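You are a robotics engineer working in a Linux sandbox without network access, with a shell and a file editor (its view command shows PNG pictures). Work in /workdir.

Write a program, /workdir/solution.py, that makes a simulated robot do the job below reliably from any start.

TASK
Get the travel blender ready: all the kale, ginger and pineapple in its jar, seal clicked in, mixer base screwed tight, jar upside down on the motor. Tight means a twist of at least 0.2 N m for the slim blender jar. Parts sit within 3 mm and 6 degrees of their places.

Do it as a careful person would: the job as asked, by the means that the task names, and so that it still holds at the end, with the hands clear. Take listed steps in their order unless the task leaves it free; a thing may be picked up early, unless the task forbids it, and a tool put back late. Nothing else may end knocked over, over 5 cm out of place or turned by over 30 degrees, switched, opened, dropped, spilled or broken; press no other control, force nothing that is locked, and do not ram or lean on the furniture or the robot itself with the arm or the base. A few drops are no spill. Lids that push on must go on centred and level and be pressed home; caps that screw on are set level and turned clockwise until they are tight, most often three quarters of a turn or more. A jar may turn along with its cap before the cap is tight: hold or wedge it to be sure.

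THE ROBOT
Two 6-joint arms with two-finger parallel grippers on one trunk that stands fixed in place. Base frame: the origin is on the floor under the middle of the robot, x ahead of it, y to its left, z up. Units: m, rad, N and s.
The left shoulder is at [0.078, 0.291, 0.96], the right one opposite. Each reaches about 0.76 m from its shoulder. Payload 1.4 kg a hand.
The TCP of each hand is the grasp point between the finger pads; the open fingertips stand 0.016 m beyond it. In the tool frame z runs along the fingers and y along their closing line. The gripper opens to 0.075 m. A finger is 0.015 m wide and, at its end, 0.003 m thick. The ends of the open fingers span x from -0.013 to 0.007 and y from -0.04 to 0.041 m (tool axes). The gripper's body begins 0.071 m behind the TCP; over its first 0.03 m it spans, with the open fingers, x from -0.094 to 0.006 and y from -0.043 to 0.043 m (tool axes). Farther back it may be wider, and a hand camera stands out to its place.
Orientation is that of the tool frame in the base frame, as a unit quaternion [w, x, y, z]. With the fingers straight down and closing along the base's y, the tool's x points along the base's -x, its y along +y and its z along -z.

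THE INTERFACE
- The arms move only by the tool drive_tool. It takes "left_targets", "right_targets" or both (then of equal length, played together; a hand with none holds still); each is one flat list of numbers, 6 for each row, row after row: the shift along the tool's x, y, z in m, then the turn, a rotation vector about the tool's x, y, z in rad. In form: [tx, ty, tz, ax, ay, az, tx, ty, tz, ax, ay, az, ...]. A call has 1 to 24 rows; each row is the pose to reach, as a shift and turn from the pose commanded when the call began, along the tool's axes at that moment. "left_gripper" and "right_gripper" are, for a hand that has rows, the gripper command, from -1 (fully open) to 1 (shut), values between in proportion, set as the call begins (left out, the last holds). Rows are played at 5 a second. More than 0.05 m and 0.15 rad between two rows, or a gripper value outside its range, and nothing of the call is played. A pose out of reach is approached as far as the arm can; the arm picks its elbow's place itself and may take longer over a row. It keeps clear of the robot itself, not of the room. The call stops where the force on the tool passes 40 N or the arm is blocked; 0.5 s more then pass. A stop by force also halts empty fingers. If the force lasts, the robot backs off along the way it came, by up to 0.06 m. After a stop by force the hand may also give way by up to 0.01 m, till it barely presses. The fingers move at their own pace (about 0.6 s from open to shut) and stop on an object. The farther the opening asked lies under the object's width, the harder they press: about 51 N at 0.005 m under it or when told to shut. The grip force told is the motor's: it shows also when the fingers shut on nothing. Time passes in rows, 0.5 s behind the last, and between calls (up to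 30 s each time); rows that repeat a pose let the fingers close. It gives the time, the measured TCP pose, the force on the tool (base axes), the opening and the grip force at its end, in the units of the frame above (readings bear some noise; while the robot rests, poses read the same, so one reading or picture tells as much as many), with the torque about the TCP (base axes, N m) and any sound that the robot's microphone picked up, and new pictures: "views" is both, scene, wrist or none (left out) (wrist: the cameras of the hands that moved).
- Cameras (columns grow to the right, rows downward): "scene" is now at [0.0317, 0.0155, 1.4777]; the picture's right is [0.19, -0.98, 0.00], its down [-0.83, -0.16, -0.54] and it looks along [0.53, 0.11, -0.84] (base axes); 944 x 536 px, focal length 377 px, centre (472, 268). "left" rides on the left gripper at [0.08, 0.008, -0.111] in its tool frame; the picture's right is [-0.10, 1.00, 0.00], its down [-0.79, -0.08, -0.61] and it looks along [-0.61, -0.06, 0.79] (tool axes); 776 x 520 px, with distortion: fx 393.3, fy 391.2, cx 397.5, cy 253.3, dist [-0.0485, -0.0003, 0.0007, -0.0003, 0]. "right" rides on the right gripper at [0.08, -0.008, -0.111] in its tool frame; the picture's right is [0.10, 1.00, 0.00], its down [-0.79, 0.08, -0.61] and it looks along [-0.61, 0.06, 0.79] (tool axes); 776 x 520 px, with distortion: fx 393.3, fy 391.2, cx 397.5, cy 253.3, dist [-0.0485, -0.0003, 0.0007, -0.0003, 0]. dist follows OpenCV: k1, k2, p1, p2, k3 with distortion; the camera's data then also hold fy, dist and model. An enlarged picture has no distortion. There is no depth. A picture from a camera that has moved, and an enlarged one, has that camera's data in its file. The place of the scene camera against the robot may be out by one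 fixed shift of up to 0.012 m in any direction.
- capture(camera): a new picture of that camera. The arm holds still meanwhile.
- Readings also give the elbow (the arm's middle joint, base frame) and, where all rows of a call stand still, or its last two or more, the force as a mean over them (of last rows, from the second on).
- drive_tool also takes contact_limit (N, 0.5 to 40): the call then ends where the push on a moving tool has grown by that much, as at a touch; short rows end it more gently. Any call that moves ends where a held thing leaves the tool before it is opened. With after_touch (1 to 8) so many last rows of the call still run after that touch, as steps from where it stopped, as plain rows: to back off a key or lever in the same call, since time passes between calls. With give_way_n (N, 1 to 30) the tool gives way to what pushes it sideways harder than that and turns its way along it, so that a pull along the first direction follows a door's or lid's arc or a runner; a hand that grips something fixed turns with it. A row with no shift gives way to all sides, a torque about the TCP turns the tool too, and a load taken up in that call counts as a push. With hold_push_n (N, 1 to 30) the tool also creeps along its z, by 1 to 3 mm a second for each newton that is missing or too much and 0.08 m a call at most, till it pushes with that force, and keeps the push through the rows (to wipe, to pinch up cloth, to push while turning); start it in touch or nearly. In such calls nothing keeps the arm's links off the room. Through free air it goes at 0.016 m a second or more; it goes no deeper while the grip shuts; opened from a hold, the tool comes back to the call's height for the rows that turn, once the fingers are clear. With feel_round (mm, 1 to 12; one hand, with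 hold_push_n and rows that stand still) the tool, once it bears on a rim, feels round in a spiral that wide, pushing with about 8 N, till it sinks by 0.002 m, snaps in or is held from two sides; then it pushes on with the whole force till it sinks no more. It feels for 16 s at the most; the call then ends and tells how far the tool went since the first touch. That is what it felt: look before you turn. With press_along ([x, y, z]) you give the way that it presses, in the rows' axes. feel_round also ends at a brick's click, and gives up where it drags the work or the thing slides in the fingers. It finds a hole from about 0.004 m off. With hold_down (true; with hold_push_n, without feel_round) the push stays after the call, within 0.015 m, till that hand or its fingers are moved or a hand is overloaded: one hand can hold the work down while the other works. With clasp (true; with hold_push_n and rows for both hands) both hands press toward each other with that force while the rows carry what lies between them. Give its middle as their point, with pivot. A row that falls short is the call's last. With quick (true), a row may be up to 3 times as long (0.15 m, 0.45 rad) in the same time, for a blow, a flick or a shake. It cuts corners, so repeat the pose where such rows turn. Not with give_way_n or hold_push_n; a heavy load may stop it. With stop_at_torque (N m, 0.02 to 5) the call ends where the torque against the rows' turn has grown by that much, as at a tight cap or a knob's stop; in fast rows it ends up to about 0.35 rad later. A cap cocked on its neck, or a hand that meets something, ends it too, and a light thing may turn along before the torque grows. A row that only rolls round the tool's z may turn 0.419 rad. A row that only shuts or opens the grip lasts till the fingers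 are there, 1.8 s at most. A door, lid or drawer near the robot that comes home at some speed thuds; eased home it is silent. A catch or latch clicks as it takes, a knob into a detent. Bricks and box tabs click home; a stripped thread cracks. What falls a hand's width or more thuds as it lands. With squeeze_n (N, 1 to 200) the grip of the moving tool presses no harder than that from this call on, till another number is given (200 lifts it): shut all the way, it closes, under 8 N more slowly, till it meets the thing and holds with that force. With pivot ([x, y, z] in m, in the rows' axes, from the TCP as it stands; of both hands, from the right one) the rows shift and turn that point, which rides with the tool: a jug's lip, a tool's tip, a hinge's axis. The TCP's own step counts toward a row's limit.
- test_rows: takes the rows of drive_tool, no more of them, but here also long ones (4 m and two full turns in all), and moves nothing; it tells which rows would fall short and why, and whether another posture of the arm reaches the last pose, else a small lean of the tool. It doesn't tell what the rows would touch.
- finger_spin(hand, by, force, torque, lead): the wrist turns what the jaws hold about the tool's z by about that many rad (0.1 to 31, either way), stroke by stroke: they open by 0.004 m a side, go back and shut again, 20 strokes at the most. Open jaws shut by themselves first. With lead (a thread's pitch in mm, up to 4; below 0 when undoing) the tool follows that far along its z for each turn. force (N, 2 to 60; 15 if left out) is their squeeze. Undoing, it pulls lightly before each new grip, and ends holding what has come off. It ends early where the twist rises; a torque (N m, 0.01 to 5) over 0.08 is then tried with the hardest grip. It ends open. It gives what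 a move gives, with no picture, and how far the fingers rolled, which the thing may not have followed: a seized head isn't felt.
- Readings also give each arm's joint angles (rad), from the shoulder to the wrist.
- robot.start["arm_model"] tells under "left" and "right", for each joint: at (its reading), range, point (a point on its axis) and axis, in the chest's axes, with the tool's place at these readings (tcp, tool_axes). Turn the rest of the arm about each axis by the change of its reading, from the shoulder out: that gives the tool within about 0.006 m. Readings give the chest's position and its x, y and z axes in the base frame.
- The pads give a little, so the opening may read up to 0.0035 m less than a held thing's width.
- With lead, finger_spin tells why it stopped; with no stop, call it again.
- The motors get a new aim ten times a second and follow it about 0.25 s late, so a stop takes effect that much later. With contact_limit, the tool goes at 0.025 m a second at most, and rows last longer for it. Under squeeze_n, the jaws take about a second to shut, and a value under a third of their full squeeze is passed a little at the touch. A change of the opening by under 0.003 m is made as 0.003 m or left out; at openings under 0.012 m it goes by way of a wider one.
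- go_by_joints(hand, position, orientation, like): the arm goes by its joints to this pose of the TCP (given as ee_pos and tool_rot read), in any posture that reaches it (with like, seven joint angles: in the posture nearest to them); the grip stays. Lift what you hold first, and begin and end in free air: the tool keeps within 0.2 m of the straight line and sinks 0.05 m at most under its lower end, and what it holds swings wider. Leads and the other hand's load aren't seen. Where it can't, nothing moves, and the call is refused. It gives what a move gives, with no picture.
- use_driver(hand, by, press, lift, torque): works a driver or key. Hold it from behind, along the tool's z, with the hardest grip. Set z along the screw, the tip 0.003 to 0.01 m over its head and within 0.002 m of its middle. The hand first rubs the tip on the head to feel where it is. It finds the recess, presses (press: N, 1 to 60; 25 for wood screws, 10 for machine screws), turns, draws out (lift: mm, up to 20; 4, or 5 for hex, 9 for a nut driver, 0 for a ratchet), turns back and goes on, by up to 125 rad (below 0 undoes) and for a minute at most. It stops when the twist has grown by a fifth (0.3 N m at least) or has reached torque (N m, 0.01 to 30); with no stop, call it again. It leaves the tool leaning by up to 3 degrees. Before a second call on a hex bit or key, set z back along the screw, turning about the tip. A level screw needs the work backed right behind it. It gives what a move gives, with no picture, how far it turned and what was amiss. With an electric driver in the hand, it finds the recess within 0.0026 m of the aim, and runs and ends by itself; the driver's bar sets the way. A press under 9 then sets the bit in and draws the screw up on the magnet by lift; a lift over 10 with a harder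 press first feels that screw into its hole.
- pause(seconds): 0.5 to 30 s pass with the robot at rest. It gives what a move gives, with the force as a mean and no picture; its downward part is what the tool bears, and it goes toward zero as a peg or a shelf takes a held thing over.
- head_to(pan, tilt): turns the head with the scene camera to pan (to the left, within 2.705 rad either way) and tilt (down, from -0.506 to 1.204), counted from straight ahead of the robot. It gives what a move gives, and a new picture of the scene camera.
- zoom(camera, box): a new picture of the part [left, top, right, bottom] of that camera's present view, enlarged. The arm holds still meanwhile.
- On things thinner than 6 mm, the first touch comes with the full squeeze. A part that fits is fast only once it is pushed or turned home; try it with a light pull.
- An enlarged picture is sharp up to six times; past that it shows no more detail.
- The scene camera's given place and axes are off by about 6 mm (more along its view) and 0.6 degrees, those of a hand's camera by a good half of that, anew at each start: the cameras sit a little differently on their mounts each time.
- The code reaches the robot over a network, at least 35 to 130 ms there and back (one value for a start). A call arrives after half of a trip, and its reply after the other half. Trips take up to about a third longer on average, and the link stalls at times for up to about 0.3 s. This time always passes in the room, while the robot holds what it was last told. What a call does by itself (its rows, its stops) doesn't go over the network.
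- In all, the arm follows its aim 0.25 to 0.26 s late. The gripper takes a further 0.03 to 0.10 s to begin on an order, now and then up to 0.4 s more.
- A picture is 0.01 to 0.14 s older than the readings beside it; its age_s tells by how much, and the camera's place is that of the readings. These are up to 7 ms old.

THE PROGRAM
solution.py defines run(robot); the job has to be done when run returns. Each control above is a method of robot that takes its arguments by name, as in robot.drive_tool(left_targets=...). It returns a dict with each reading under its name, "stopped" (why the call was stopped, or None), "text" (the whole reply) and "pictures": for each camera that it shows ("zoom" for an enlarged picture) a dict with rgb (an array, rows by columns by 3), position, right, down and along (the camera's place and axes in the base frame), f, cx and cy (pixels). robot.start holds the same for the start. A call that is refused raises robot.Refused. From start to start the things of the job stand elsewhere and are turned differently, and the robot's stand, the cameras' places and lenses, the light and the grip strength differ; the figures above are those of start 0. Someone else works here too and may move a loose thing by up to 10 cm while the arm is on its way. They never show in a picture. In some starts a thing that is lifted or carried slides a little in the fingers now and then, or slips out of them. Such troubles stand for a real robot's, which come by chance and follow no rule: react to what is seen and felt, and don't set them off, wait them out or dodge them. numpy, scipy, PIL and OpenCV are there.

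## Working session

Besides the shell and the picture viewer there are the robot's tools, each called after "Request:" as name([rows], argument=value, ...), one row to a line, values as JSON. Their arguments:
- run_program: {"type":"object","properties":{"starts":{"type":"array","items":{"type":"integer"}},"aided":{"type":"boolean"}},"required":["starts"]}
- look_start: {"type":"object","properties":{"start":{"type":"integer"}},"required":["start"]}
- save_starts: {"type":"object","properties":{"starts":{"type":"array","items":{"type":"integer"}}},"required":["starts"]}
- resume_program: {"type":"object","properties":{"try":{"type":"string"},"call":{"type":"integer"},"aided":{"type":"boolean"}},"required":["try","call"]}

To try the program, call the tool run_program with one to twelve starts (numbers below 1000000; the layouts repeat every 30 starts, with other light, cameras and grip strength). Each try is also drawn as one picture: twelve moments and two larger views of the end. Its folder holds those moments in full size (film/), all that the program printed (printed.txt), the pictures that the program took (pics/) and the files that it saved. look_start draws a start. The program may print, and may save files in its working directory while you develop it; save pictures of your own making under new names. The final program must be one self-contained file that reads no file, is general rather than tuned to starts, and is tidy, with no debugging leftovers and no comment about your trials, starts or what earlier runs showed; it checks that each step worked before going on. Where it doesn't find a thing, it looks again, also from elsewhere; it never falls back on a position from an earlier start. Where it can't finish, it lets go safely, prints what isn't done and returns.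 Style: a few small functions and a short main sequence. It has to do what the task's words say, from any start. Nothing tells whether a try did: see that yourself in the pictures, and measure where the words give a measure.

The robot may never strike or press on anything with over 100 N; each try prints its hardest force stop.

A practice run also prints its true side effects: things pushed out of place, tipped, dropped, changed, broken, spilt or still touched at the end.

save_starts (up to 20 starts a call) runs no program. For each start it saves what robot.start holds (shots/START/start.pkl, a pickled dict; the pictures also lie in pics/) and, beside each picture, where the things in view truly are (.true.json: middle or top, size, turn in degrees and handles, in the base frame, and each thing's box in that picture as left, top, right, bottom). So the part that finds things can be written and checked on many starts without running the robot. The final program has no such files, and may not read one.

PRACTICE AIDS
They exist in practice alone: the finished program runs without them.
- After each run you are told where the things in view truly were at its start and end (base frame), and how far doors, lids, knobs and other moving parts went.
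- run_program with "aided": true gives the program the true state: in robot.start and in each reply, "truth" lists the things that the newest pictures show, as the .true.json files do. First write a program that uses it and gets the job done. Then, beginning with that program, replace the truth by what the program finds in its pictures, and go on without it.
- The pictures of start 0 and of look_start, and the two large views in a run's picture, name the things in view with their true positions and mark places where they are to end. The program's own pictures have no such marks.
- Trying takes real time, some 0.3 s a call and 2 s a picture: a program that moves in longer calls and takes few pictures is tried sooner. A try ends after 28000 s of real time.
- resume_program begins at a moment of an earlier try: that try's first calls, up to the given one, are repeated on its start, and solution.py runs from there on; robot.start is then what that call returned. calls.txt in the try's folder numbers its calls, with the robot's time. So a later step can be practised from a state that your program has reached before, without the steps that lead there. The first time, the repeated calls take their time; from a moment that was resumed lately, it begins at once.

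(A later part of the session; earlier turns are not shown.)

Request:
run_program(starts=[130,131,132,133,134,135,136,137,138], aided=true)

```text
start 130: the program ran to its end; ended at 649 s after 403 calls; force stops 0; side effects: none; picture: runs/034_start130/film.png
truly, at the start (base frame, m): small mixer base middle [0.434, -0.05, 0.758], turned 125.0 degrees; pineapple cube middle [0.316, 0.042, 0.752], turned -126.0 degrees; pineapple cube middle [0.275, -0.016, 0.752], turned 83.0 degrees; pineapple cube middle [0.59, 0.101, 0.752], turned 123.0 degrees; ginger nub middle [0.496, -0.012, 0.751], turned -62.0 degrees; kale wad middle [0.381, 0.062, 0.752], turned 123.0 degrees; kale wad middle [0.195, 0.099, 0.752], turned -106.0 degrees; kale wad middle [0.217, 0.395, 0.752], turned -173.0 degrees; seal ring middle [0.634, -0.062, 0.757], turned -31.0 degrees; slim blender jar middle [0.53, 0.047, 0.817], turned 141.0 degrees; small chopping board middle [0.269, 0.219, 0.746], turned -45.0 degrees; travel blender motor middle [0.477, 0.138, 0.791], turned -45.0 degrees; drying rest middle [0.634, -0.062, 0.747], turned -31.0 degrees; leaflet middle [0.625, 0.339, 0.873], turned -27.0 degrees; ginger shot pack middle [0.173, 0.477, 0.758], turned 43.0 degrees
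truly, at the end (base frame, m): small mixer base middle [0.477, 0.139, 0.84], turned -34.0 degrees; pineapple cube middle [0.479, 0.15, 0.914], turned -100.0 degrees; pineapple cube middle [0.487, 0.14, 0.937], turned 86.0 degrees; pineapple cube middle [0.479, 0.148, 0.866], turned -13.0 degrees; ginger nub middle [0.46, 0.138, 0.936], turned -68.0 degrees; kale wad middle [0.489, 0.146, 0.889], turned -146.0 degrees; kale wad middle [0.465, 0.145, 0.89], turned 107.0 degrees; kale wad middle [0.479, 0.126, 0.905], turned 62.0 degrees; seal ring middle [0.477, 0.139, 0.842], turned -150.0 degrees; slim blender jar middle [0.477, 0.139, 0.922], turned 51.0 degrees
truly, parts that move: green mailer right lid wing turns from 90 (shut) to 0 (open) degrees: 0 at the start, 0 to 0 on the way, 0 at the end; green mailer lid turns from 90 (shut) to 0 (open) degrees: -0 at the start, -0 to -0 on the way, -0 at the end; green mailer tuck flap turns from 90 (shut) to 0 (open) degrees: 0 at the start, 0 to 0 on the way, 0 at the end; green mailer back wall turns from 90 (shut) to 0 (open) degrees: -0 at the start, -0 to -0 on the way, -0 at the end; green mailer right inner wall turns from 90 (shut) to 0 (open) degrees: 0 at the start, 0 to 0 on the way, 0 at the end; green mailer right wall top turns from 90 (shut) to 0 (open) degrees: 0 at the start, 0 to 0 on the way, 0 at the end; green mailer right outer wall turns from 90 (shut) to 0 (open) degrees: 0 at the start, 0 to 0 on the way, 0 at the end; green mailer right front ear turns from 90 (shut) to 0 (open) degrees: -0 at the start, -0 to -0 on the way, -0 at the end
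cpu 78 rss 369 MB

start 131: the program ran to its end; ended at 614 s after 417 calls; force stops 0; side effects: none; picture: runs/034_start131/film.png
truly, at the start (base frame, m): small mixer base middle [0.569, -0.154, 0.758], turned -177.0 degrees; pineapple cube middle [0.262, 0.125, 0.764], turned -59.0 degrees; pineapple cube middle [0.326, -0.074, 0.752], turned -77.0 degrees; pineapple cube middle [0.556, 0.136, 0.752], turned -165.0 degrees; ginger nub middle [0.443, -0.104, 0.751], turned 2.0 degrees; kale wad middle [0.366, 0.276, 0.752], turned 26.0 degrees; kale wad middle [0.46, -0.049, 0.752], turned -83.0 degrees; kale wad middle [0.501, 0.179, 0.752], turned 108.0 degrees; seal ring middle [0.592, -0.291, 0.757], turned -61.0 degrees; slim blender jar middle [0.726, -0.049, 0.817], turned 114.0 degrees; small chopping board middle [0.331, 0.115, 0.746], turned -38.0 degrees; travel blender motor middle [0.583, 0.032, 0.791], turned -45.0 degrees; ginger shot pack middle [0.279, 0.371, 0.758], turned 43.0 degrees; drying rest middle [0.592, -0.291, 0.747], turned -61.0 degrees
truly, at the end (base frame, m): small mixer base middle [0.551, 0.061, 0.883], turned 157.0 degrees; pineapple cube middle [0.487, 0.106, 0.761], turned -15.0 degrees; pineapple cube middle [0.501, 0.103, 0.78], turned 83.0 degrees; pineapple cube middle [0.515, 0.079, 0.818], turned -109.0 degrees; ginger nub middle [0.509, 0.088, 0.795], turned 55.0 degrees; kale wad middle [0.467, 0.107, 0.775], turned 147.0 degrees; kale wad middle [0.511, 0.104, 0.811], turned 61.0 degrees; kale wad middle [0.48, 0.093, 0.79], turned 83.0 degrees; seal ring middle [0.55, 0.062, 0.881], turned -132.0 degrees; slim blender jar middle [0.509, 0.089, 0.818], turned 157.0 degrees
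truly, parts that move: green mailer right lid wing turns from 90 (shut) to 0 (open) degrees: 0 at the start, 0 to 0 on the way, 0 at the end; green mailer lid turns from 90 (shut) to 0 (open) degrees: -0 at the start, -0 to -0 on the way, -0 at the end; green mailer right inner wall turns from 90 (shut) to 0 (open) degrees: 0 at the start, 0 to 0 on the way, 0 at the end; green mailer tuck flap turns from 90 (shut) to 0 (open) degrees: 0 at the start, 0 to 0 on the way, 0 at the end; green mailer right back ear turns from 90 (shut) to 0 (open) degrees: 0 at the start, 0 to 0 on the way, 0 at the end; green mailer right wall top turns from 90 (shut) to 0 (open) degrees: 0 at the start, 0 to 0 on the way, 0 at the end; green mailer right outer wall turns from 90 (shut) to 0 (open) degrees: 0 at the start, 0 to 0 on the way, 0 at the end; green mailer right front ear turns from 90 (shut) to 0 (open) degrees: -0 at the start, -0 to -0 on the way, -0 at the end
  ! grasp call 212 the ginger is not where it was seen
cpu 90 rss 347 MB

start 132: the program ran to its end; ended at 630 s after 421 calls; force stops 0; side effects: none; picture: runs/034_start132/film.png
truly, at the start (base frame, m): small mixer base middle [0.505, -0.16, 0.758], turned -91.0 degrees; pineapple cube middle [0.263, 0.31, 0.752], turned -163.0 degrees; pineapple cube middle [0.525, 0.199, 0.752], turned 106.0 degrees; pineapple cube middle [0.361, -0.112, 0.752], turned -158.0 degrees; ginger nub middle [0.403, 0.263, 0.751], turned -6.0 degrees; kale wad middle [0.351, -0.027, 0.752], turned -142.0 degrees; kale wad middle [0.448, 0.211, 0.752], turned 169.0 degrees; kale wad middle [0.42, -0.048, 0.752], turned 155.0 degrees; seal ring middle [0.647, -0.087, 0.757], turned -56.0 degrees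; slim blender jar middle [0.679, 0.013, 0.817], turned 141.0 degrees; small chopping board middle [0.339, 0.148, 0.746], turned -45.0 degrees; ginger shot pack middle [0.244, 0.407, 0.758], turned 43.0 degrees; travel blender motor middle [0.548, 0.067, 0.791], turned -45.0 degrees
truly, at the end (base frame, m): small mixer base middle [0.548, 0.067, 0.84], turned 38.0 degrees; pineapple cube middle [0.559, 0.064, 0.913], turned -85.0 degrees; pineapple cube middle [0.548, 0.078, 0.867], turned 180.0 degrees; pineapple cube middle [0.538, 0.077, 0.912], turned 43.0 degrees; ginger nub middle [0.55, 0.051, 0.891], turned -159.0 degrees; kale wad middle [0.534, 0.071, 0.889], turned -106.0 degrees; kale wad middle [0.562, 0.07, 0.89], turned -73.0 degrees; kale wad middle [0.546, 0.055, 0.869], turned -177.0 degrees; seal ring middle [0.548, 0.067, 0.842], turned 53.0 degrees; slim blender jar middle [0.548, 0.067, 0.924], turned 2.0 degrees
truly, parts that move: green mailer lid turns from 90 (shut) to 0 (open) degrees: -0 at the start, -0 to -0 on the way, -0 at the end; green mailer back wall turns from 90 (shut) to 0 (open) degrees: -0 at the start, -0 to -0 on the way, -0 at the end; green mailer tuck flap turns from 90 (shut) to 0 (open) degrees: 0 at the start, 0 to 0 on the way, 0 at the end; green mailer right inner wall turns from 90 (shut) to 0 (open) degrees: 0 at the start, 0 to 0 on the way, 0 at the end; green mailer right lid wing turns from 90 (shut) to 0 (open) degrees: 0 at the start, 0 to 0 on the way, 0 at the end; green mailer left lid wing turns from 90 (shut) to 0 (open) degrees: 0 at the start, 0 to 0 on the way, 0 at the end; green mailer right back ear turns from 90 (shut) to 0 (open) degrees: 0 at the start, 0 to 0 on the way, 0 at the end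; green mailer right outer wall turns from 90 (shut) to 0 (open) degrees: 0 at the start, 0 to 0 on the way, 0 at the end
  ! grasp call 216 the ginger is not where it was seen
  ! grasp call 240 the kale is not where it was seen
cpu 94 rss 346 MB

start 133: the program ran to its end; ended at 479 s after 341 calls; force stops 0; side effects: none; picture: runs/034_start133/film.png
truly, at the start (base frame, m): small mixer base middle [0.336, -0.385, 0.758], turned -93.0 degrees; pineapple cube middle [0.305, -0.195, 0.752], turned -109.0 degrees; pineapple cube middle [0.399, -0.19, 0.752], turned -77.0 degrees; pineapple cube middle [0.324, -0.099, 0.752], turned 47.0 degrees; ginger nub middle [0.57, -0.144, 0.751], turned -146.0 degrees; kale wad middle [0.582, -0.019, 0.752], turned -126.0 degrees; kale wad middle [0.522, 0.115, 0.752], turned -136.0 degrees; kale wad middle [0.389, -0.308, 0.752], turned 116.0 degrees; seal ring middle [0.504, -0.54, 0.757], turned -65.0 degrees; slim blender jar middle [0.568, -0.406, 0.817], turned 104.0 degrees; small chopping board middle [0.445, -0.035, 0.746], turned -90.0 degrees; travel blender motor middle [0.535, -0.24, 0.791], turned -90.0 degrees; green mailer right inner wall middle [0.386, 0.253, 0.741], turned to 0.0 degrees (shut 90.0, open 0.0); green mailer right wall top middle [0.386, 0.28, 0.741], turned to 0.0 degrees (shut 90.0, open 0.0); drying rest middle [0.504, -0.54, 0.747], turned -65.0 degrees; green mailer right front ear middle [0.311, 0.313, 0.741], turned to -0.0 degrees (shut 90.0, open 0.0)
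truly, at the end (base frame, m): small mixer base middle [0.336, -0.385, 0.758], turned -93.0 degrees; pineapple cube middle [0.403, 0.116, 0.756], turned -96.0 degrees; pineapple cube middle [0.403, 0.112, 0.779], turned 153.0 degrees; ginger nub middle [0.399, 0.136, 0.803], turned 26.0 degrees; kale wad middle [0.413, 0.137, 0.822], turned -144.0 degrees; kale wad middle [0.414, 0.114, 0.804], turned -143.0 degrees; kale wad middle [0.409, 0.138, 0.756], turned -5.0 degrees; seal ring middle [0.492, -0.53, 0.757], turned -93.0 degrees; slim blender jar middle [0.409, 0.125, 0.817], turned 138.0 degrees; drying rest middle [0.503, -0.54, 0.747], turned -65.0 degrees; travel blender motor middle [0.535, -0.24, 0.791], turned -90.0 degrees; leaflet middle [0.751, -0.251, 0.873], turned -93.0 degrees
truly, parts that move: green mailer right inner wall turns from 90 (shut) to 0 (open) degrees: 0 at the start, 0 to 0 on the way, 0 at the end; green mailer right wall top turns from 90 (shut) to 0 (open) degrees: 0 at the start, 0 to 0 on the way, 0 at the end; green mailer right front ear turns from 90 (shut) to 0 (open) degrees: -0 at the start, -0 to -0 on the way, -0 at the end; green mailer right outer wall turns from 90 (shut) to 0 (open) degrees: 0 at the start, 0 to 0 on the way, 0 at the end; green mailer right back ear turns from 90 (shut) to 0 (open) degrees: 0 at the start, 0 to 0 on the way, 0 at the end; green mailer front wall turns from 90 (shut) to 0 (open) degrees: 0 at the start, 0 to 0 on the way, 0 at the end; green mailer right lid wing turns from 90 (shut) to 0 (open) degrees: 0 at the start, 0 to 0 on the way, 0 at the end
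  ! close_on call 252 the fingers did not close on the ring
  ! close_on call 270 the fingers did not close on the ring
  ! close_on call 288 the fingers did not close on the ring
  ! close_on call 305 the fingers did not close on the ring
  ! close_on call 323 the fingers did not close on the ring
  ! close_on call 341 the fingers did not close on the ring
ENDED Failed('gave up') ['run', 'attempt']
cpu 76 rss 353 MB

start 134: the program ran to its end; ended at 767 s after 518 calls; force stops 0; side effects: none; picture: runs/034_start134/film.png
truly, at the start (base frame, m): small mixer base middle [0.477, -0.05, 0.758], turned 128.0 degrees; pineapple cube middle [0.409, 0.091, 0.752], turned 14.0 degrees; pineapple cube middle [0.5, 0.293, 0.752], turned -158.0 degrees; pineapple cube middle [0.35, 0.208, 0.764], turned -50.0 degrees; ginger nub middle [0.547, 0.076, 0.751], turned -48.0 degrees; kale wad middle [0.366, 0.435, 0.752], turned 23.0 degrees; kale wad middle [0.289, 0.144, 0.752], turned 44.0 degrees; kale wad middle [0.478, 0.128, 0.752], turned -48.0 degrees; seal ring middle [0.676, 0.003, 0.757], turned -47.0 degrees; slim blender jar middle [0.684, 0.135, 0.817], turned 140.0 degrees; small chopping board middle [0.329, 0.274, 0.746], turned -45.0 degrees; travel blender motor middle [0.548, 0.209, 0.791], turned -45.0 degrees; ginger shot pack middle [0.244, 0.548, 0.758], turned 43.0 degrees; green mailer right outer wall middle [0.056, 0.49, 0.741], turned to 0.0 degrees (shut 90.0, open 0.0); green mailer right back ear middle [0.105, 0.547, 0.741], turned to 0.0 degrees (shut 90.0, open 0.0); leaflet middle [0.712, 0.429, 0.873], turned -62.0 degrees
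truly, at the end (base frame, m): small mixer base middle [0.492, 0.13, 0.77], turned -180.0 degrees; pineapple cube middle [0.505, 0.016, 0.768], turned -88.0 degrees; pineapple cube middle [0.497, 0.053, 0.759], turned 138.0 degrees; pineapple cube middle [0.481, 0.009, 0.764], turned -166.0 degrees; ginger nub middle [0.484, 0.072, 0.756], turned -31.0 degrees; kale wad middle [0.479, 0.034, 0.764], turned -5.0 degrees; kale wad middle [0.487, -0.013, 0.756], turned 178.0 degrees; kale wad middle [0.492, 0.098, 0.756], turned 67.0 degrees; seal ring middle [0.492, 0.128, 0.77], turned -180.0 degrees; slim blender jar middle [0.493, 0.048, 0.77], turned -180.0 degrees; travel blender motor middle [0.548, 0.209, 0.791], turned -45.0 degrees; small chopping board middle [0.329, 0.275, 0.746], turned -45.0 degrees; drying rest middle [0.681, -0.005, 0.747], turned -49.0 degrees; leaflet middle [0.712, 0.429, 0.873], turned -62.0 degrees
truly, parts that move: green mailer right outer wall turns from 90 (shut) to 0 (open) degrees: 0 at the start, 0 to 0 on the way, 0 at the end; green mailer right back ear turns from 90 (shut) to 0 (open) degrees: 0 at the start, 0 to 0 on the way, 0 at the end; green mailer right lid wing turns from 90 (shut) to 0 (open) degrees: 0 at the start, 0 to 0 on the way, 0 at the end; green mailer right inner wall turns from 90 (shut) to 0 (open) degrees: 0 at the start, 0 to 0 on the way, 0 at the end; green mailer right wall top turns from 90 (shut) to 0 (open) degrees: 0 at the start, 0 to 0 on the way, 0 at the end; green mailer right front ear turns from 90 (shut) to 0 (open) degrees: -0 at the start, -0 to -0 on the way, -0 at the end
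  ! put_in call 123 the ring has been moved
  ! close_on call 274 the fingers did not close on the ring
  ! close_on call 453 the fingers did not close on the blender
  ! grasp call 470 the blender is not where it was seen
  ! grasp call 480 the blender is not where it was seen
  ! grasp call 490 the blender is not where it was seen
  ! close_on call 508 the fingers did not close on the blender
  ! grasp call 518 the blender is not where it was seen
ENDED Failed('gave up') ['run', 'attempt']
cpu 101 rss 342 MB

start 135: the program ran to its end; ended at 283 s after 213 calls; force stops 0; side effects: none; picture: runs/034_start135/film.png
truly, at the start (base frame, m): small mixer base middle [0.504, 0.02, 0.758], turned -63.0 degrees; pineapple cube middle [0.23, 0.27, 0.764], turned -69.0 degrees; pineapple cube middle [0.421, 0.293, 0.752], turned 83.0 degrees; pineapple cube middle [0.315, 0.182, 0.764], turned -53.0 degrees; ginger nub middle [0.617, 0.156, 0.751], turned 50.0 degrees; kale wad middle [0.389, 0.058, 0.752], turned 115.0 degrees; kale wad middle [0.269, 0.117, 0.752], turned -113.0 degrees; kale wad middle [0.415, 0.106, 0.752], turned -165.0 degrees; seal ring middle [0.619, -0.097, 0.757], turned -83.0 degrees; slim blender jar middle [0.646, 0.089, 0.817], turned 154.0 degrees; small chopping board middle [0.297, 0.25, 0.746], turned -48.0 degrees; travel blender motor middle [0.513, 0.173, 0.791], turned -45.0 degrees; ginger shot pack middle [0.209, 0.513, 0.758], turned 43.0 degrees; leaflet middle [0.619, 0.391, 0.873], turned -51.0 degrees; drying rest middle [0.619, -0.097, 0.747], turned -83.0 degrees; green mailer right back ear middle [0.07, 0.512, 0.741], turned to 0.0 degrees (shut 90.0, open 0.0)
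truly, at the end (base frame, m): small mixer base middle [0.504, 0.02, 0.758], turned -63.0 degrees; pineapple cube middle [0.23, 0.27, 0.764], turned -69.0 degrees; pineapple cube middle [0.312, 0.261, 0.814], turned -98.0 degrees; pineapple cube middle [0.32, 0.265, 0.768], turned 132.0 degrees; ginger nub middle [0.315, 0.253, 0.843], turned -33.0 degrees; kale wad middle [0.312, 0.278, 0.838], turned -139.0 degrees; kale wad middle [0.324, 0.267, 0.791], turned -28.0 degrees; kale wad middle [0.334, 0.262, 0.829], turned -112.0 degrees; seal ring middle [0.619, -0.097, 0.757], turned -83.0 degrees; slim blender jar middle [0.322, 0.267, 0.829], turned 85.0 degrees
truly, parts that move: green mailer right back ear turns from 90 (shut) to 0 (open) degrees: 0 at the start, 0 to 0 on the way, 0 at the end; green mailer right lid wing turns from 90 (shut) to 0 (open) degrees: 0 at the start, 0 to 0 on the way, 0 at the end
  ! put_in call 182 there is no room to take the food
  ! put_in call 189 there is no room to take the food
  ! put_in call 195 there is no room to take the food
  ! put_in call 201 there is no room to take the food
  ! put_in call 207 there is no room to take the food
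  ! put_in call 213 there is no room to take the food
ENDED Failed('gave up') ['run', 'attempt']
cpu 61 rss 342 MB

start 136: the program ran to its end; ended at 611 s after 422 calls; force stops 0; side effects: none; picture: runs/034_start136/film.png
truly, at the start (base frame, m): small mixer base middle [0.535, -0.218, 0.758], turned 58.0 degrees; pineapple cube middle [0.357, -0.086, 0.752], turned -153.0 degrees; pineapple cube middle [0.226, 0.333, 0.752], turned 144.0 degrees; pineapple cube middle [0.385, 0.281, 0.752], turned -1.0 degrees; ginger nub middle [0.437, -0.086, 0.751], turned 105.0 degrees; kale wad middle [0.224, 0.053, 0.752], turned 157.0 degrees; kale wad middle [0.461, -0.011, 0.752], turned -24.0 degrees; kale wad middle [0.383, 0.033, 0.752], turned -84.0 degrees; seal ring middle [0.641, -0.064, 0.757], turned -61.0 degrees; slim blender jar middle [0.545, -0.004, 0.817], turned 138.0 degrees; small chopping board middle [0.304, 0.184, 0.746], turned -45.0 degrees; travel blender motor middle [0.513, 0.103, 0.791], turned -45.0 degrees; ginger shot pack middle [0.209, 0.442, 0.758], turned 43.0 degrees; leaflet middle [0.676, 0.221, 0.873], turned -51.0 degrees
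truly, at the end (base frame, m): small mixer base middle [0.513, 0.103, 0.84], turned -105.0 degrees; pineapple cube middle [0.524, 0.105, 0.882], turned -89.0 degrees; pineapple cube middle [0.503, 0.098, 0.927], turned -66.0 degrees; pineapple cube middle [0.511, 0.114, 0.905], turned 37.0 degrees; ginger nub middle [0.527, 0.1, 0.86], turned -71.0 degrees; kale wad middle [0.52, 0.092, 0.907], turned 19.0 degrees; kale wad middle [0.504, 0.11, 0.862], turned 23.0 degrees; kale wad middle [0.5, 0.1, 0.883], turned 50.0 degrees; seal ring middle [0.513, 0.103, 0.842], turned 104.0 degrees; slim blender jar middle [0.513, 0.103, 0.922], turned -3.0 degrees
truly, parts that move: green mailer right lid wing turns from 90 (shut) to 0 (open) degrees: 0 at the start, 0 to 0 on the way, 0 at the end; green mailer back wall turns from 90 (shut) to 0 (open) degrees: -0 at the start, -0 to -0 on the way, -0 at the end; green mailer lid turns from 90 (shut) to 0 (open) degrees: -0 at the start, -0 to -0 on the way, -0 at the end; green mailer tuck flap turns from 90 (shut) to 0 (open) degrees: 0 at the start, 0 to 0 on the way, 0 at the end; green mailer right inner wall turns from 90 (shut) to 0 (open) degrees: 0 at the start, 0 to 0 on the way, 0 at the end; green mailer right wall top turns from 90 (shut) to 0 (open) degrees: 0 at the start, 0 to 0 on the way, 0 at the end; green mailer right back ear turns from 90 (shut) to 0 (open) degrees: 0 at the start, 0 to 0 on the way, 0 at the end
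  ! grasp call 213 the ginger is not where it was seen
  ! free_hands call 215 the left arm cannot reach
  ! free_hands call 217 the left arm cannot reach
cpu 81 rss 347 MB

start 137: the program ran to its end; ended at 421 s after 312 calls; force stops 0; side effects: none; picture: runs/034_start137/film.png
truly, at the start (base frame, m): small mixer base middle [0.409, -0.065, 0.758], turned -115.0 degrees; pineapple cube middle [0.344, 0.013, 0.752], turned 177.0 degrees; pineapple cube middle [0.298, 0.231, 0.764], turned -51.0 degrees; pineapple cube middle [0.397, 0.342, 0.752], turned 132.0 degrees; ginger nub middle [0.519, 0.018, 0.751], turned 67.0 degrees; kale wad middle [0.257, 0.13, 0.752], turned 155.0 degrees; kale wad middle [0.328, 0.302, 0.764], turned -52.0 degrees; kale wad middle [0.467, 0.271, 0.752], turned -70.0 degrees; seal ring middle [0.652, -0.155, 0.757], turned -18.0 degrees; slim blender jar middle [0.655, 0.005, 0.817], turned 145.0 degrees; small chopping board middle [0.326, 0.26, 0.746], turned -44.0 degrees; travel blender motor middle [0.548, 0.138, 0.791], turned -45.0 degrees; ginger shot pack middle [0.244, 0.477, 0.758], turned 43.0 degrees
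truly, at the end (base frame, m): small mixer base middle [0.409, -0.065, 0.758], turned -115.0 degrees; pineapple cube middle [0.408, 0.211, 0.837], turned -73.0 degrees; pineapple cube middle [0.395, 0.216, 0.768], turned -8.0 degrees; pineapple cube middle [0.402, 0.225, 0.814], turned 141.0 degrees; ginger nub middle [0.379, 0.214, 0.863], turned -111.0 degrees; kale wad middle [0.39, 0.202, 0.811], turned -130.0 degrees; kale wad middle [0.399, 0.215, 0.791], turned -134.0 degrees; kale wad middle [0.383, 0.217, 0.836], turned 19.0 degrees; seal ring middle [0.652, -0.155, 0.757], turned -18.0 degrees; slim blender jar middle [0.395, 0.214, 0.829], turned 104.0 degrees
truly, parts that move: green mailer right lid wing turns from 90 (shut) to 0 (open) degrees: 0 at the start, 0 to 0 on the way, 0 at the end; green mailer back wall turns from 90 (shut) to 0 (open) degrees: -0 at the start, -0 to -0 on the way, -0 at the end; green mailer lid turns from 90 (shut) to 0 (open) degrees: -0 at the start, -0 to -0 on the way, -0 at the end; green mailer right inner wall turns from 90 (shut) to 0 (open) degrees: 0 at the start, 0 to 0 on the way, 0 at the end
  ! put_in call 227 there is no room to take the food
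  ! put_in call 244 there is no room to take the food
  ! put_in call 261 there is no room to take the food
  ! put_in call 278 there is no room to take the food
  ! put_in call 295 there is no room to take the food
  ! put_in call 312 there is no room to take the food
ENDED Failed('gave up') ['run', 'attempt']
cpu 97 rss 342 MB

start 138: the program ran to its end; ended at 1221 s after 545 calls; force stops 0; side effects: none; picture: runs/034_start138/film.png
truly, at the start (base frame, m): small mixer base middle [0.553, -0.58, 0.758], turned -56.0 degrees; pineapple cube middle [0.292, -0.087, 0.764], turned -106.0 degrees; pineapple cube middle [0.238, -0.443, 0.752], turned 146.0 degrees; pineapple cube middle [0.199, -0.533, 0.752], turned 135.0 degrees; ginger nub middle [0.455, -0.059, 0.751], turned -73.0 degrees; kale wad middle [0.361, -0.056, 0.764], turned -80.0 degrees; kale wad middle [0.473, -0.132, 0.752], turned -93.0 degrees; kale wad middle [0.303, -0.351, 0.752], turned -116.0 degrees; seal ring middle [0.252, -0.634, 0.757], turned -93.0 degrees; slim blender jar middle [0.371, -0.532, 0.817], turned 82.0 degrees; travel blender motor middle [0.435, -0.39, 0.791], turned -90.0 degrees; small chopping board middle [0.333, -0.143, 0.746], turned -85.0 degrees; green mailer right inner wall middle [0.286, 0.103, 0.741], turned to 0.0 degrees (shut 90.0, open 0.0); green mailer right wall top middle [0.286, 0.13, 0.741], turned to 0.0 degrees (shut 90.0, open 0.0); green mailer right outer wall middle [0.286, 0.158, 0.741], turned to 0.0 degrees (shut 90.0, open 0.0); ginger shot pack middle [0.46, 0.065, 0.758], turned -2.0 degrees
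truly, at the end (base frame, m): small mixer base middle [0.482, -0.213, 0.758], turned 19.0 degrees; pineapple cube middle [0.323, 0.035, 0.802], turned -86.0 degrees; ginger nub middle [0.301, 0.047, 0.818], turned -128.0 degrees; kale wad middle [0.3, 0.025, 0.804], turned -84.0 degrees; kale wad middle [0.325, 0.033, 0.825], turned -13.0 degrees; kale wad middle [0.299, 0.041, 0.757], turned 149.0 degrees; seal ring middle [0.479, -0.215, 0.777], turned 81.0 degrees; slim blender jar middle [0.31, 0.034, 0.817], turned -123.0 degrees
truly, parts that move: green mailer right inner wall turns from 90 (shut) to 0 (open) degrees: 0 at the start, 0 to 0 on the way, 0 at the end; green mailer right wall top turns from 90 (shut) to 0 (open) degrees: 0 at the start, 0 to 0 on the way, 0 at the end; green mailer right outer wall turns from 90 (shut) to 0 (open) degrees: 0 at the start, 0 to 0 on the way, 0 at the end; green mailer right back ear turns from 90 (shut) to 0 (open) degrees: 0 at the start, 0 to 0 on the way, 0 at the end; green mailer back wall turns from 90 (shut) to 0 (open) degrees: -0 at the start, -0 to -0 on the way, -0 at the end; green mailer right lid wing turns from 90 (shut) to 0 (open) degrees: 0 at the start, 0 to 0 on the way, 0 at the end; green mailer lid turns from 90 (shut) to 0 (open) degrees: -0 at the start, -0 to -0 on the way, -0 at the end; green mailer right front ear turns from 90 (shut) to 0 (open) degrees: -0 at the start, -0 to -0 on the way, -0 at the end
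  ! lay_seal call 252 the right arm was stopped: stopped in row 1 (right hand): the held thing left the tool; the commanded pose is now the measured one
  ! survey call 313 the ring was not found
  ! survey call 371 the ring was not found
  ! survey call 429 the ring was not found
  ! survey call 487 the ring was not found
  ! survey call 545 the ring was not found
ENDED Failed('gave up') ['run', 'attempt']
cpu 193 rss 383 MB
```

```bash
cd /workdir/runs && s(){ echo "=== $1"; sed -n "$2" 034_start$1/log.txt | grep -v "^ \|^Trace\|near\|^$" | sed 's/the commanded pose is now the measured one//g' | cut -c1-200; }; n=$(grep -n "screw_base *$" 034_start131/log.txt | head -1 | cut -d: -f1); s 131 "$n,\$p"
```

```text
=== 131
[309 427s]  screw_base 
[309 427s]   turn_base_over 
[309 427s]    plan take the base 1.00
[309 427s]    take right base@[ 0.474 -0.146  0.74 ] T[ 0.474 -0.146  0.767] z[-0.  0. -1.] 
[309 427s]     grasp right base@[ 0.474 -0.146  0.74 ] T[ 0.474 -0.146  0.767] z[-0.  0. -1.] 
[313 434s]      fit base 0.79 moved [ 0.   0.   0.  -0.4  0.1  0. ] err [-1. -0.  1.]
[313 434s]      close_on right base@[ 0.473 -0.145  0.74 ] T[ 0.473 -0.145  0.767] z[-0.  0. -1.] 
[318 440s]    in hand base err [-1.  0.  1.] open 0.0592 29.6
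[318 440s]    hand_over right T[0.    0.    0.008] z[0. 0. 1.] 
[318 440s]     plan hand the base over 0.83
[321 450s]     close_on left base@[0.27  0.015 1.006] T[0.27  0.007 1.007] z[-0.04 -1.    0.05] 
[328 456s]     in hand base err [ 0. -3. -1.] open 0.0592 29.7
[332 462s]    in hand base err [ 1. -2. -1.] open 0.0592 28.2
[332 462s]   plan screw the base on 0.74
[332 462s]   grasp right jar@[0.359 0.142 0.752] T[0.355 0.138 0.851] z[ 0.56  0.82 -0.13] 
[336 472s]    fit jar 0.22 moved [0.  0.  0.  2.8 2.  0. ] err [1. 2. 1.]
[336 472s]    fit jar 0.36 moved [ 0.   0.   0.   0.3 -0.1  0. ] err [-1.  0.  1.]
[336 472s]    close_on right jar@[0.359 0.142 0.752] T[0.356 0.137 0.851] z[ 0.56  0.82 -0.13] 
[345 487s]   on [ 0.51  -1.216  1.434]
[346 492s]   stroke 1.5828217539037757 False [0.29, -0.01, 0.07] [-0.23, -0.02, -0.07]
[352 504s]   stroke 1.5839959446656795 False [0.14, 0.07, 0.06] [-0.14, -0.01, -0.06]
[358 517s]   stroke 1.5869878524896026 False [0.04, 0.09, 0.09] [-0.02, -0.08, -0.04]
[364 525s]     [364] drive_tool {'stop_at_torque': 0.35} -> stopped in row 20 (left hand): the torque grew by the amount asked;  stopped in row 20 (left hand): the torque grew by the amount asked; 
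[364 531s]   stroke 1.5459176115412332 True [-0.04, -0.01, -0.01] [0.04, 0.01, 0.06]
[370 539s]     [370] drive_tool {'stop_at_torque': 0.35} -> stopped in row 3 (left hand): the torque grew by the amount asked;  stopped in row 3 (left hand): the torque grew by the amount asked; 
[370 540s]   stroke 0.014027297928442388 True [-0.09, 0.07, -0.16] [0.06, -0.07, 0.16]
[373 547s]   leave right 
[375 549s]  CHECKPOINT screw_base call 375
[375 549s]  free_hands 
[377 556s]  survey 
[382 556s]  things rest@[ 0.595 -0.292  0.74 ] motor@[0.588 0.031 0.74 ] blender@[0.366 0.139 0.752]
[382 556s]  mount 
[382 556s]   plan reach over the motor 0.90
[382 556s]   plan take the jar 1.00
[382 556s]   take right blender@[0.366 0.139 0.752] T[0.362 0.137 0.843] z[ 0.58  0.29 -0.76] 
[382 556s]    grasp right blender@[0.366 0.139 0.752] T[0.362 0.137 0.843] z[ 0.58  0.29 -0.76] 
[385 564s]     fit blender 0.54 moved [ 0.  0.  0. -1. -1.  0.] err [-2. -1.  1.]
[385 564s]     fit blender 0.18 moved [ 0.   0.   0.  10.8 -0.8  0. ] err [10. -1.  1.]
[385 564s]     close_on right blender@[0.365 0.138 0.752] T[0.361 0.136 0.843] z[ 0.58  0.29 -0.76] 
[396 575s]   in hand blender err [-4. -1. 12.] open 0.0596 40.8
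[396 575s]   hand_over right T[-0.001 -0.001  0.021] z[0.67 0.39 0.63] 
[396 575s]    plan hand the blender over 0.92
[398 585s]    close_on left blender@[0.333 0.035 0.913] T[0.335 0.015 0.909] z[ 0.8  -0.43 -0.41] 
[402 589s]    in hand blender err [  3. -12.   0.] open 0.0596 40.2
[407 599s]   in hand blender err [  3. -13.  -0.] open 0.0587 47.5
[410 603s]   fit motor 0.00 moved [0.  0.  0.  0.5 0.2 0. ] err [2. 0. 1.]
[410 603s]   fit motor 0.69 moved [ 0.   0.   0.  -0.4 -0.1  0. ] err [ 1. -0.  1.]
[413 608s]   in [ 4.596 -1.352  7.177]
[414 608s]   in hand blender err [ -0.  -1. -12.] open 0.0585 46.7
[417 614s]  CHECKPOINT mount call 417
[417 614s]  cpu 90 rss 347 MB
```

View /workdir/runs/034_start131/crops1.png

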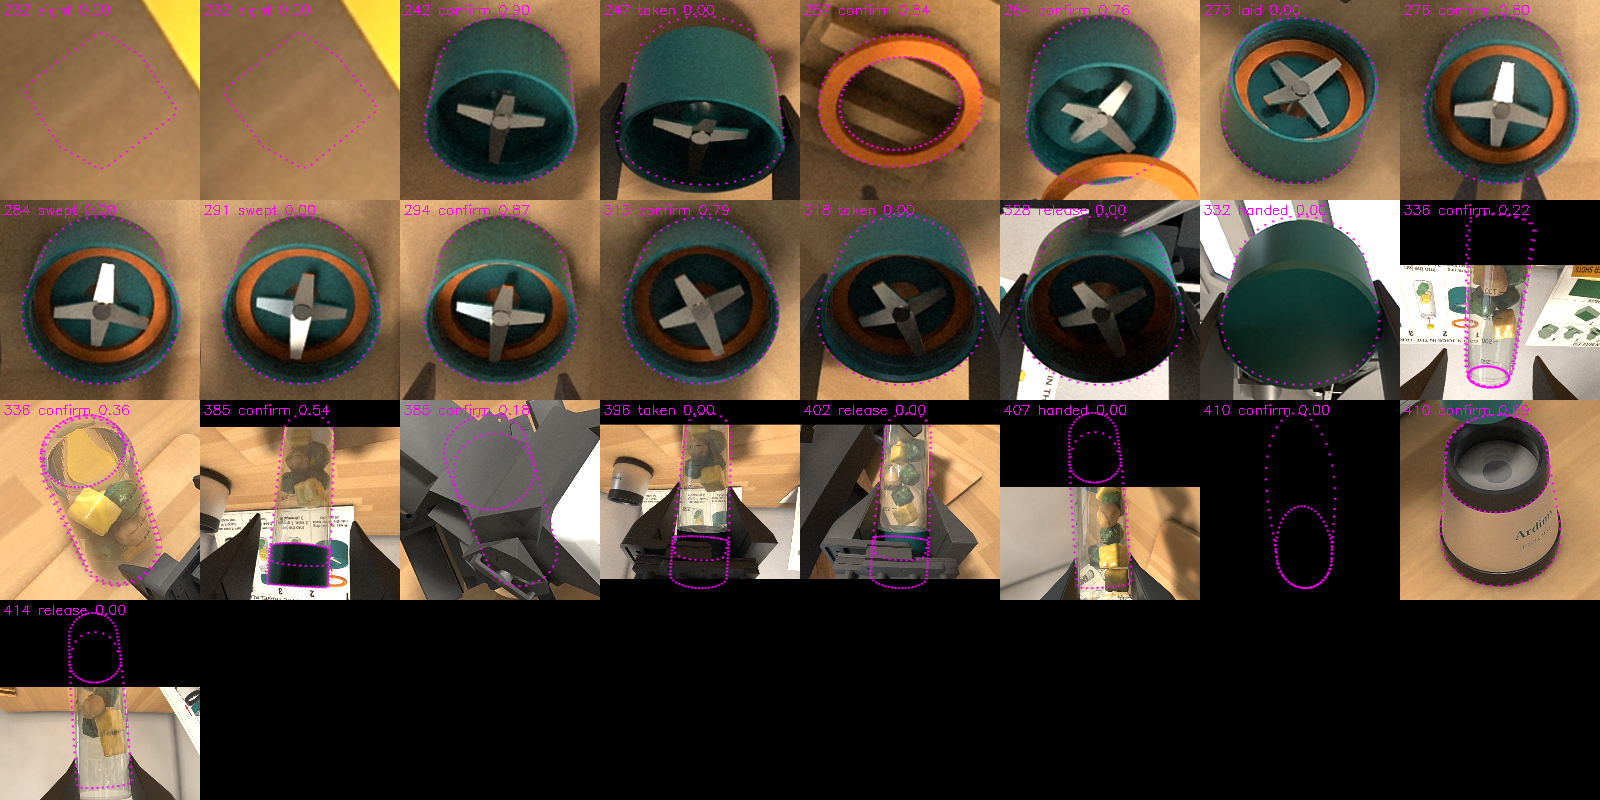

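```bash
cd /workdir/runs && cat > /workdir/dev/lg.sh <<'EOF'
#!/bin/bash
# lg.sh run from to : log lines between two call numbers
awk -v a=$2 -v b=${3:-9999} '/^\[/{n=substr($0,2,index($0,"]")); split(n,p," "); c=p[1]+0; if(c>=a&&c<=b) print}' /workdir/runs/$1/log.txt | grep -v "${4:- near }" | sed 's/the commanded pose is now the measured one//g; s/  */ /g; s/stopped in row [0-9]* ([a-z]* hand): [a-z ]*; *$//' | cut -c1-${W:-170}
EOF
chmod +x /workdir/dev/lg.sh; cd ../dev; ./lg.sh 034_start134 112 130 xxx; echo; ./lg.sh 034_start134 262 300; echo; ./lg.sh 034_start134 436 472
```

```text
[112 171s] put_in 
[112 171s] plan take the food 1.00
[112 171s] plan reach over the jar 1.01
[112 171s] take left kale@[0.359 0.435 0.74 ] T[0.359 0.435 0.763] z[ 0. 0. -1.] 
[112 171s] grasp left kale@[0.359 0.435 0.74 ] T[0.359 0.435 0.763] z[ 0. 0. -1.] 
[115 174s] near mot(-,-) jar(-,1.68) bas(-,-) rin(-,-) kal(-,-) pin(-,1.42) pin(-,-) gin(-,-)
[115 174s] fit kale 0.72 moved [ 0. 0. 1.3 -2.2 2. 0. ] err [-4. 1. 0.]
[115 174s] close_on left kale@[0.357 0.437 0.74 ] T[0.357 0.437 0.763] z[ 0. 0. -1.] 
[120 181s] in hand kale err [-2. 1. 0.] open 0.0224 3.8
[123 183s] near mot(-,-) bas(-,-) rin(0.00,-) kal(1.41,-) pin(1.39,-) pin(-,-) gin(0.79,-)
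[123 183s] ! put_in call 123 the ring has been moved
[123 183s] g: the ring has been moved
[123 183s] free_hands 
[124 186s] put_down left 
[124 186s] plan put the kale down 1.00
[124 186s] set_down left T[0.292 0.134 0.763] z[ 0. -0. -1.] 
[130 194s] leave left 

[262 364s] leave right 
[264 366s] lay_seal 
[264 366s] plan move the ring 0.90
[264 366s] grasp left ring@[0.67 0.005 0.755] T[0.665 0.031 0.77 ] z[ 0.67 -0.17 -0.72] 
[269 378s] fit ring 0.78 moved [ 0. 0. 0. -0.2 -0.2 0. ] err [-1. 1. 1.]
[269 378s] close_on left ring@[0.67 0.005 0.755] T[0.665 0.031 0.77 ] z[ 0.67 -0.17 -0.72] 
[274 386s] ! close_on call 274 the fingers did not close on the ring
[274 386s] g: the fingers did not close on the ring
[274 386s] free_hands 
[276 393s] survey 
[281 393s] things rest@[0.67 0.005 0.74 ] motor@[0.544 0.21 0.74 ] jar@[0.261 0.301 0.752] base@[0.398 0.022 0.74 ] ring@[0.675 0.014 0.755]
[281 393s] fit_seal 
[281 393s] bring_base 
[281 393s] lay_seal 
[281 393s] plan move the ring 0.90
[281 393s] grasp left ring@[0.675 0.014 0.755] T[0.651 0.002 0.77 ] z[ 0.54 -0.44 -0.72] 
[284 401s] fit ring 0.76 moved [ 0. 0. 0. -0.6 1. 0. ] err [-1. 2. 1.]
[284 401s] close_on left ring@[0.675 0.015 0.755] T[0.651 0.003 0.77 ] z[ 0.54 -0.44 -0.72] 
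[292 412s] fit base 0.53 moved [ 0. 0. 0. -1.1 0.1 0. ] err [ 1. -1. 1.]
[299 420s] truth seal ring [0.401, 0.022, 0.761] [0.054, 0.052, 0.004] yaw 68.0 tilt 0 [0.759, 0.763]
[299 420s] truth small mixer base [0.401, 0.022, 0.758] [0.06, 0.06, 0.036] yaw 136.0 tilt 0 [0.74, 0.776]
[299 420s] press_seal 
[299 420s] plan press the seal in 1.00

[440 641s] in hand blender err [-1. -5. 13.] open 0.0589 40.7
[440 641s] hand_over right T[-0.001 0. 0.02 ] z[ 0.48 -0.1 0.87] 
[440 641s] plan hand the blender over 0.90
[442 651s] close_on left blender@[ 0.272 -0.091 0.964] T[ 0.274 -0.111 0.96 ] z[ 0.6 -0.8 -0.09] 
[453 664s] ! close_on call 453 the fingers did not close on the blender
[453 664s] g: the fingers did not close on the blender
[453 664s] free_hands 
[455 669s] put_down right 
[455 669s] plan put the blender down 1.00
[455 669s] set_down right T[0.472 0.06 0.825] z[-0.02 0.68 -0.73] 
[459 679s] leave right 
[460 679s] [460] drive_tool {'squeeze_n': 200, 'right_gripper': -1.0} -> None heard: thud
[461 681s] survey 
[467 686s] things rest@[0.67 0.005 0.74 ] motor@[0.544 0.21 0.74 ] blender@[0.485 0.186 0.74 ]
[467 686s] mount 
[467 686s] plan reach over the motor 0.98
[467 686s] plan take the jar 0.99
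[467 686s] take right blender@[0.485 0.186 0.74 ] T[0.482 0.183 0.85 ] z[ 0.5 0.52 -0.7 ] 
[467 686s] grasp right blender@[0.485 0.186 0.74 ] T[0.482 0.183 0.85 ] z[ 0.5 0.52 -0.7 ] 
[470 693s] fit blender 0.11 moved [0. 0. 0. 5.6 7.6 0. ] err [ 3. 145. 48.]
[470 693s] fit blender 0.16 moved [ 0. 0. 0. 0.2 -1.1 0. ] err [ -3. 136. 48.]
[470 693s] ! grasp call 470 the blender is not where it was seen
[470 693s] g: the blender is not where it was seen
[470 693s] free_hands 
[472 702s] survey 
```

```bash
cd /workdir/dev; ./lg.sh 034_start133 236 272; echo; ./lg.sh 034_start138 225 262; echo;  ./lg.sh 034_start137 195 246 | grep -v "sight"; ./lg.sh 034_start135 55 70;  ./lg.sh 034_start135 180 190
```

```text
[238 346s] things rest@[ 0.495 -0.54 0.74 ] motor@[ 0.531 -0.245 0.74 ] jar@[0.408 0.119 0.74 ] base@[ 0.331 -0.387 0.74 ] ring@[ 0.495 -0.54 0.755]
[238 346s] fit_seal 
[238 346s] bring_base 
[238 346s] lay_seal 
[238 346s] plan move the ring 0.98
[238 346s] grasp right ring@[ 0.495 -0.54 0.755] T[ 0.496 -0.516 0.772] z[ 0.18 -0.03 -0.98] 
[242 354s] fit ring 0.86 moved [ 0. 0. 0. 0.2 -1.1 0. ] err [-5. 2. 1.]
[242 354s] close_on right ring@[ 0.495 -0.541 0.755] T[ 0.497 -0.517 0.772] z[ 0.18 -0.03 -0.98] 
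[252 367s] ! close_on call 252 the fingers did not close on the ring
[252 367s] g: the fingers did not close on the ring
[252 367s] free_hands 
[254 373s] survey 
[259 373s] things rest@[ 0.495 -0.54 0.74 ] motor@[ 0.531 -0.245 0.74 ] jar@[0.408 0.119 0.74 ] base@[ 0.331 -0.387 0.74 ] ring@[ 0.487 -0.535 0.755]
[259 373s] fit_seal 
[259 373s] bring_base 
[259 373s] lay_seal 
[259 373s] plan move the ring 0.98
[259 373s] grasp right ring@[ 0.487 -0.535 0.755] T[ 0.472 -0.516 0.772] z[ 0.16 0.1 -0.98] 
[262 379s] fit ring 0.86 moved [ 0. 0. 0. 0.4 -0.5 0. ] err [-4. 2. 1.]
[262 379s] close_on right ring@[ 0.488 -0.536 0.755] T[ 0.473 -0.517 0.772] z[ 0.16 0.1 -0.98] 
[270 390s] ! close_on call 270 the fingers did not close on the ring
[270 390s] g: the fingers did not close on the ring
[270 390s] free_hands 
[272 395s] survey 

[229 325s] in hand base err [-3. -2. 1.] open 0.059 29.1
[229 325s] set_down right T[ 0.476 -0.217 0.766] z[ 0.3 0.29 -0.91] 
[233 332s] leave right 
[235 334s] lay_seal 
[235 334s] plan move the ring 0.98
[235 334s] grasp right ring@[ 0.248 -0.631 0.755] T[ 0.225 -0.625 0.772] z[-0.02 -0.18 -0.98] 
[239 341s] fit ring 0.80 moved [0. 0. 0. 0.3 0.3 0. ] err [-1. 1. 1.]
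[239 341s] close_on right ring@[ 0.248 -0.63 0.755] T[ 0.225 -0.625 0.772] z[-0.02 -0.18 -0.98] 
[246 353s] fit base 0.83 moved [0. 0. 0. 1.9 2.3 0. ] err [ 0. -2. 1.]
[252 358s] [252] drive_tool {} -> stopped in row 1 (right hand): the held thing left the tool; 
[252 360s] ! lay_seal call 252 the right arm was stopped: 
[252 360s] g: the right arm was stopped: 
[252 360s] free_hands 
[256 367s] survey 

[196 255s] fit ginger 0.54 moved [ 0. 0. -10.6 0.4 2. 0. ] err [-1. 2. 1.]
[196 255s] close_on left ginger@[0.513 0.021 0.74 ] T[0.513 0.022 0.761] z[ 0.07 -0.05 -1. ] 
[206 266s] in hand ginger err [3. 1. 0.] open 0.0202 3.7
[210 272s] fit jar 0.35 moved [ 0. 0. 0. 0.9 -0.6 0. ] err [-1. -0. 1.]
[210 272s] fit jar 0.41 moved [ 0. 0. 0. 0.7 -3.2 0. ] err [-1. -3. 1.]
[213 276s] in hand ginger err [-2. -1. -3.] open 0.0202 3.7
[227 301s] put_in 
[227 301s] plan take the food -0.31
[227 301s] ! put_in call 227 there is no room to take the food
[227 301s] g: there is no room to take the food
[227 301s] free_hands 
[228 304s] survey 
[233 304s] things rest@[ 0.645 -0.152 0.74 ] motor@[0.544 0.139 0.74 ] jar@[0.39 0.214 0.752] base@[ 0.404 -0.063 0.74 ] ring@[ 0.645 -0.152 0.755]
[233 304s] fill_jar 
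[244 325s] put_in 
[244 325s] plan take the food -0.39
[244 325s] ! put_in call 244 there is no room to take the food
[244 325s] g: there is no room to take the food
[244 325s] free_hands 
[245 328s] survey 
[ 61 102s] in hand jar err [-3. -0. 0.] open 0.0594 33.9
[ 61 102s] set_down left T[0.31 0.278 0.845] z[ 0.38 -0.57 -0.73] 
[ 65 110s] leave left 
[ 67 113s] survey 
[180 254s] in hand ginger err [5. 7. 0.] open 0.0221 7.3
[182 257s] put_in 
[182 257s] plan take the food -0.06
[182 257s] ! put_in call 182 there is no room to take the food
[182 257s] g: there is no room to take the food
[182 257s] free_hands 
[184 264s] survey 
[189 264s] things rest@[ 0.608 -0.096 0.74 ] motor@[0.505 0.173 0.74 ] jar@[0.315 0.265 0.752] base@[0.495 0.021 0.74 ] ring@[ 0.608 -0.096 0.755] pineapple@[0.224 0.271 
[189 264s] fill_jar 
[189 264s] put_in 
[189 264s] plan take the food -0.07
[189 264s] ! put_in call 189 there is no room to take the food
[189 264s] g: there is no room to take the food
[189 264s] free_hands 
[190 269s] survey 
```

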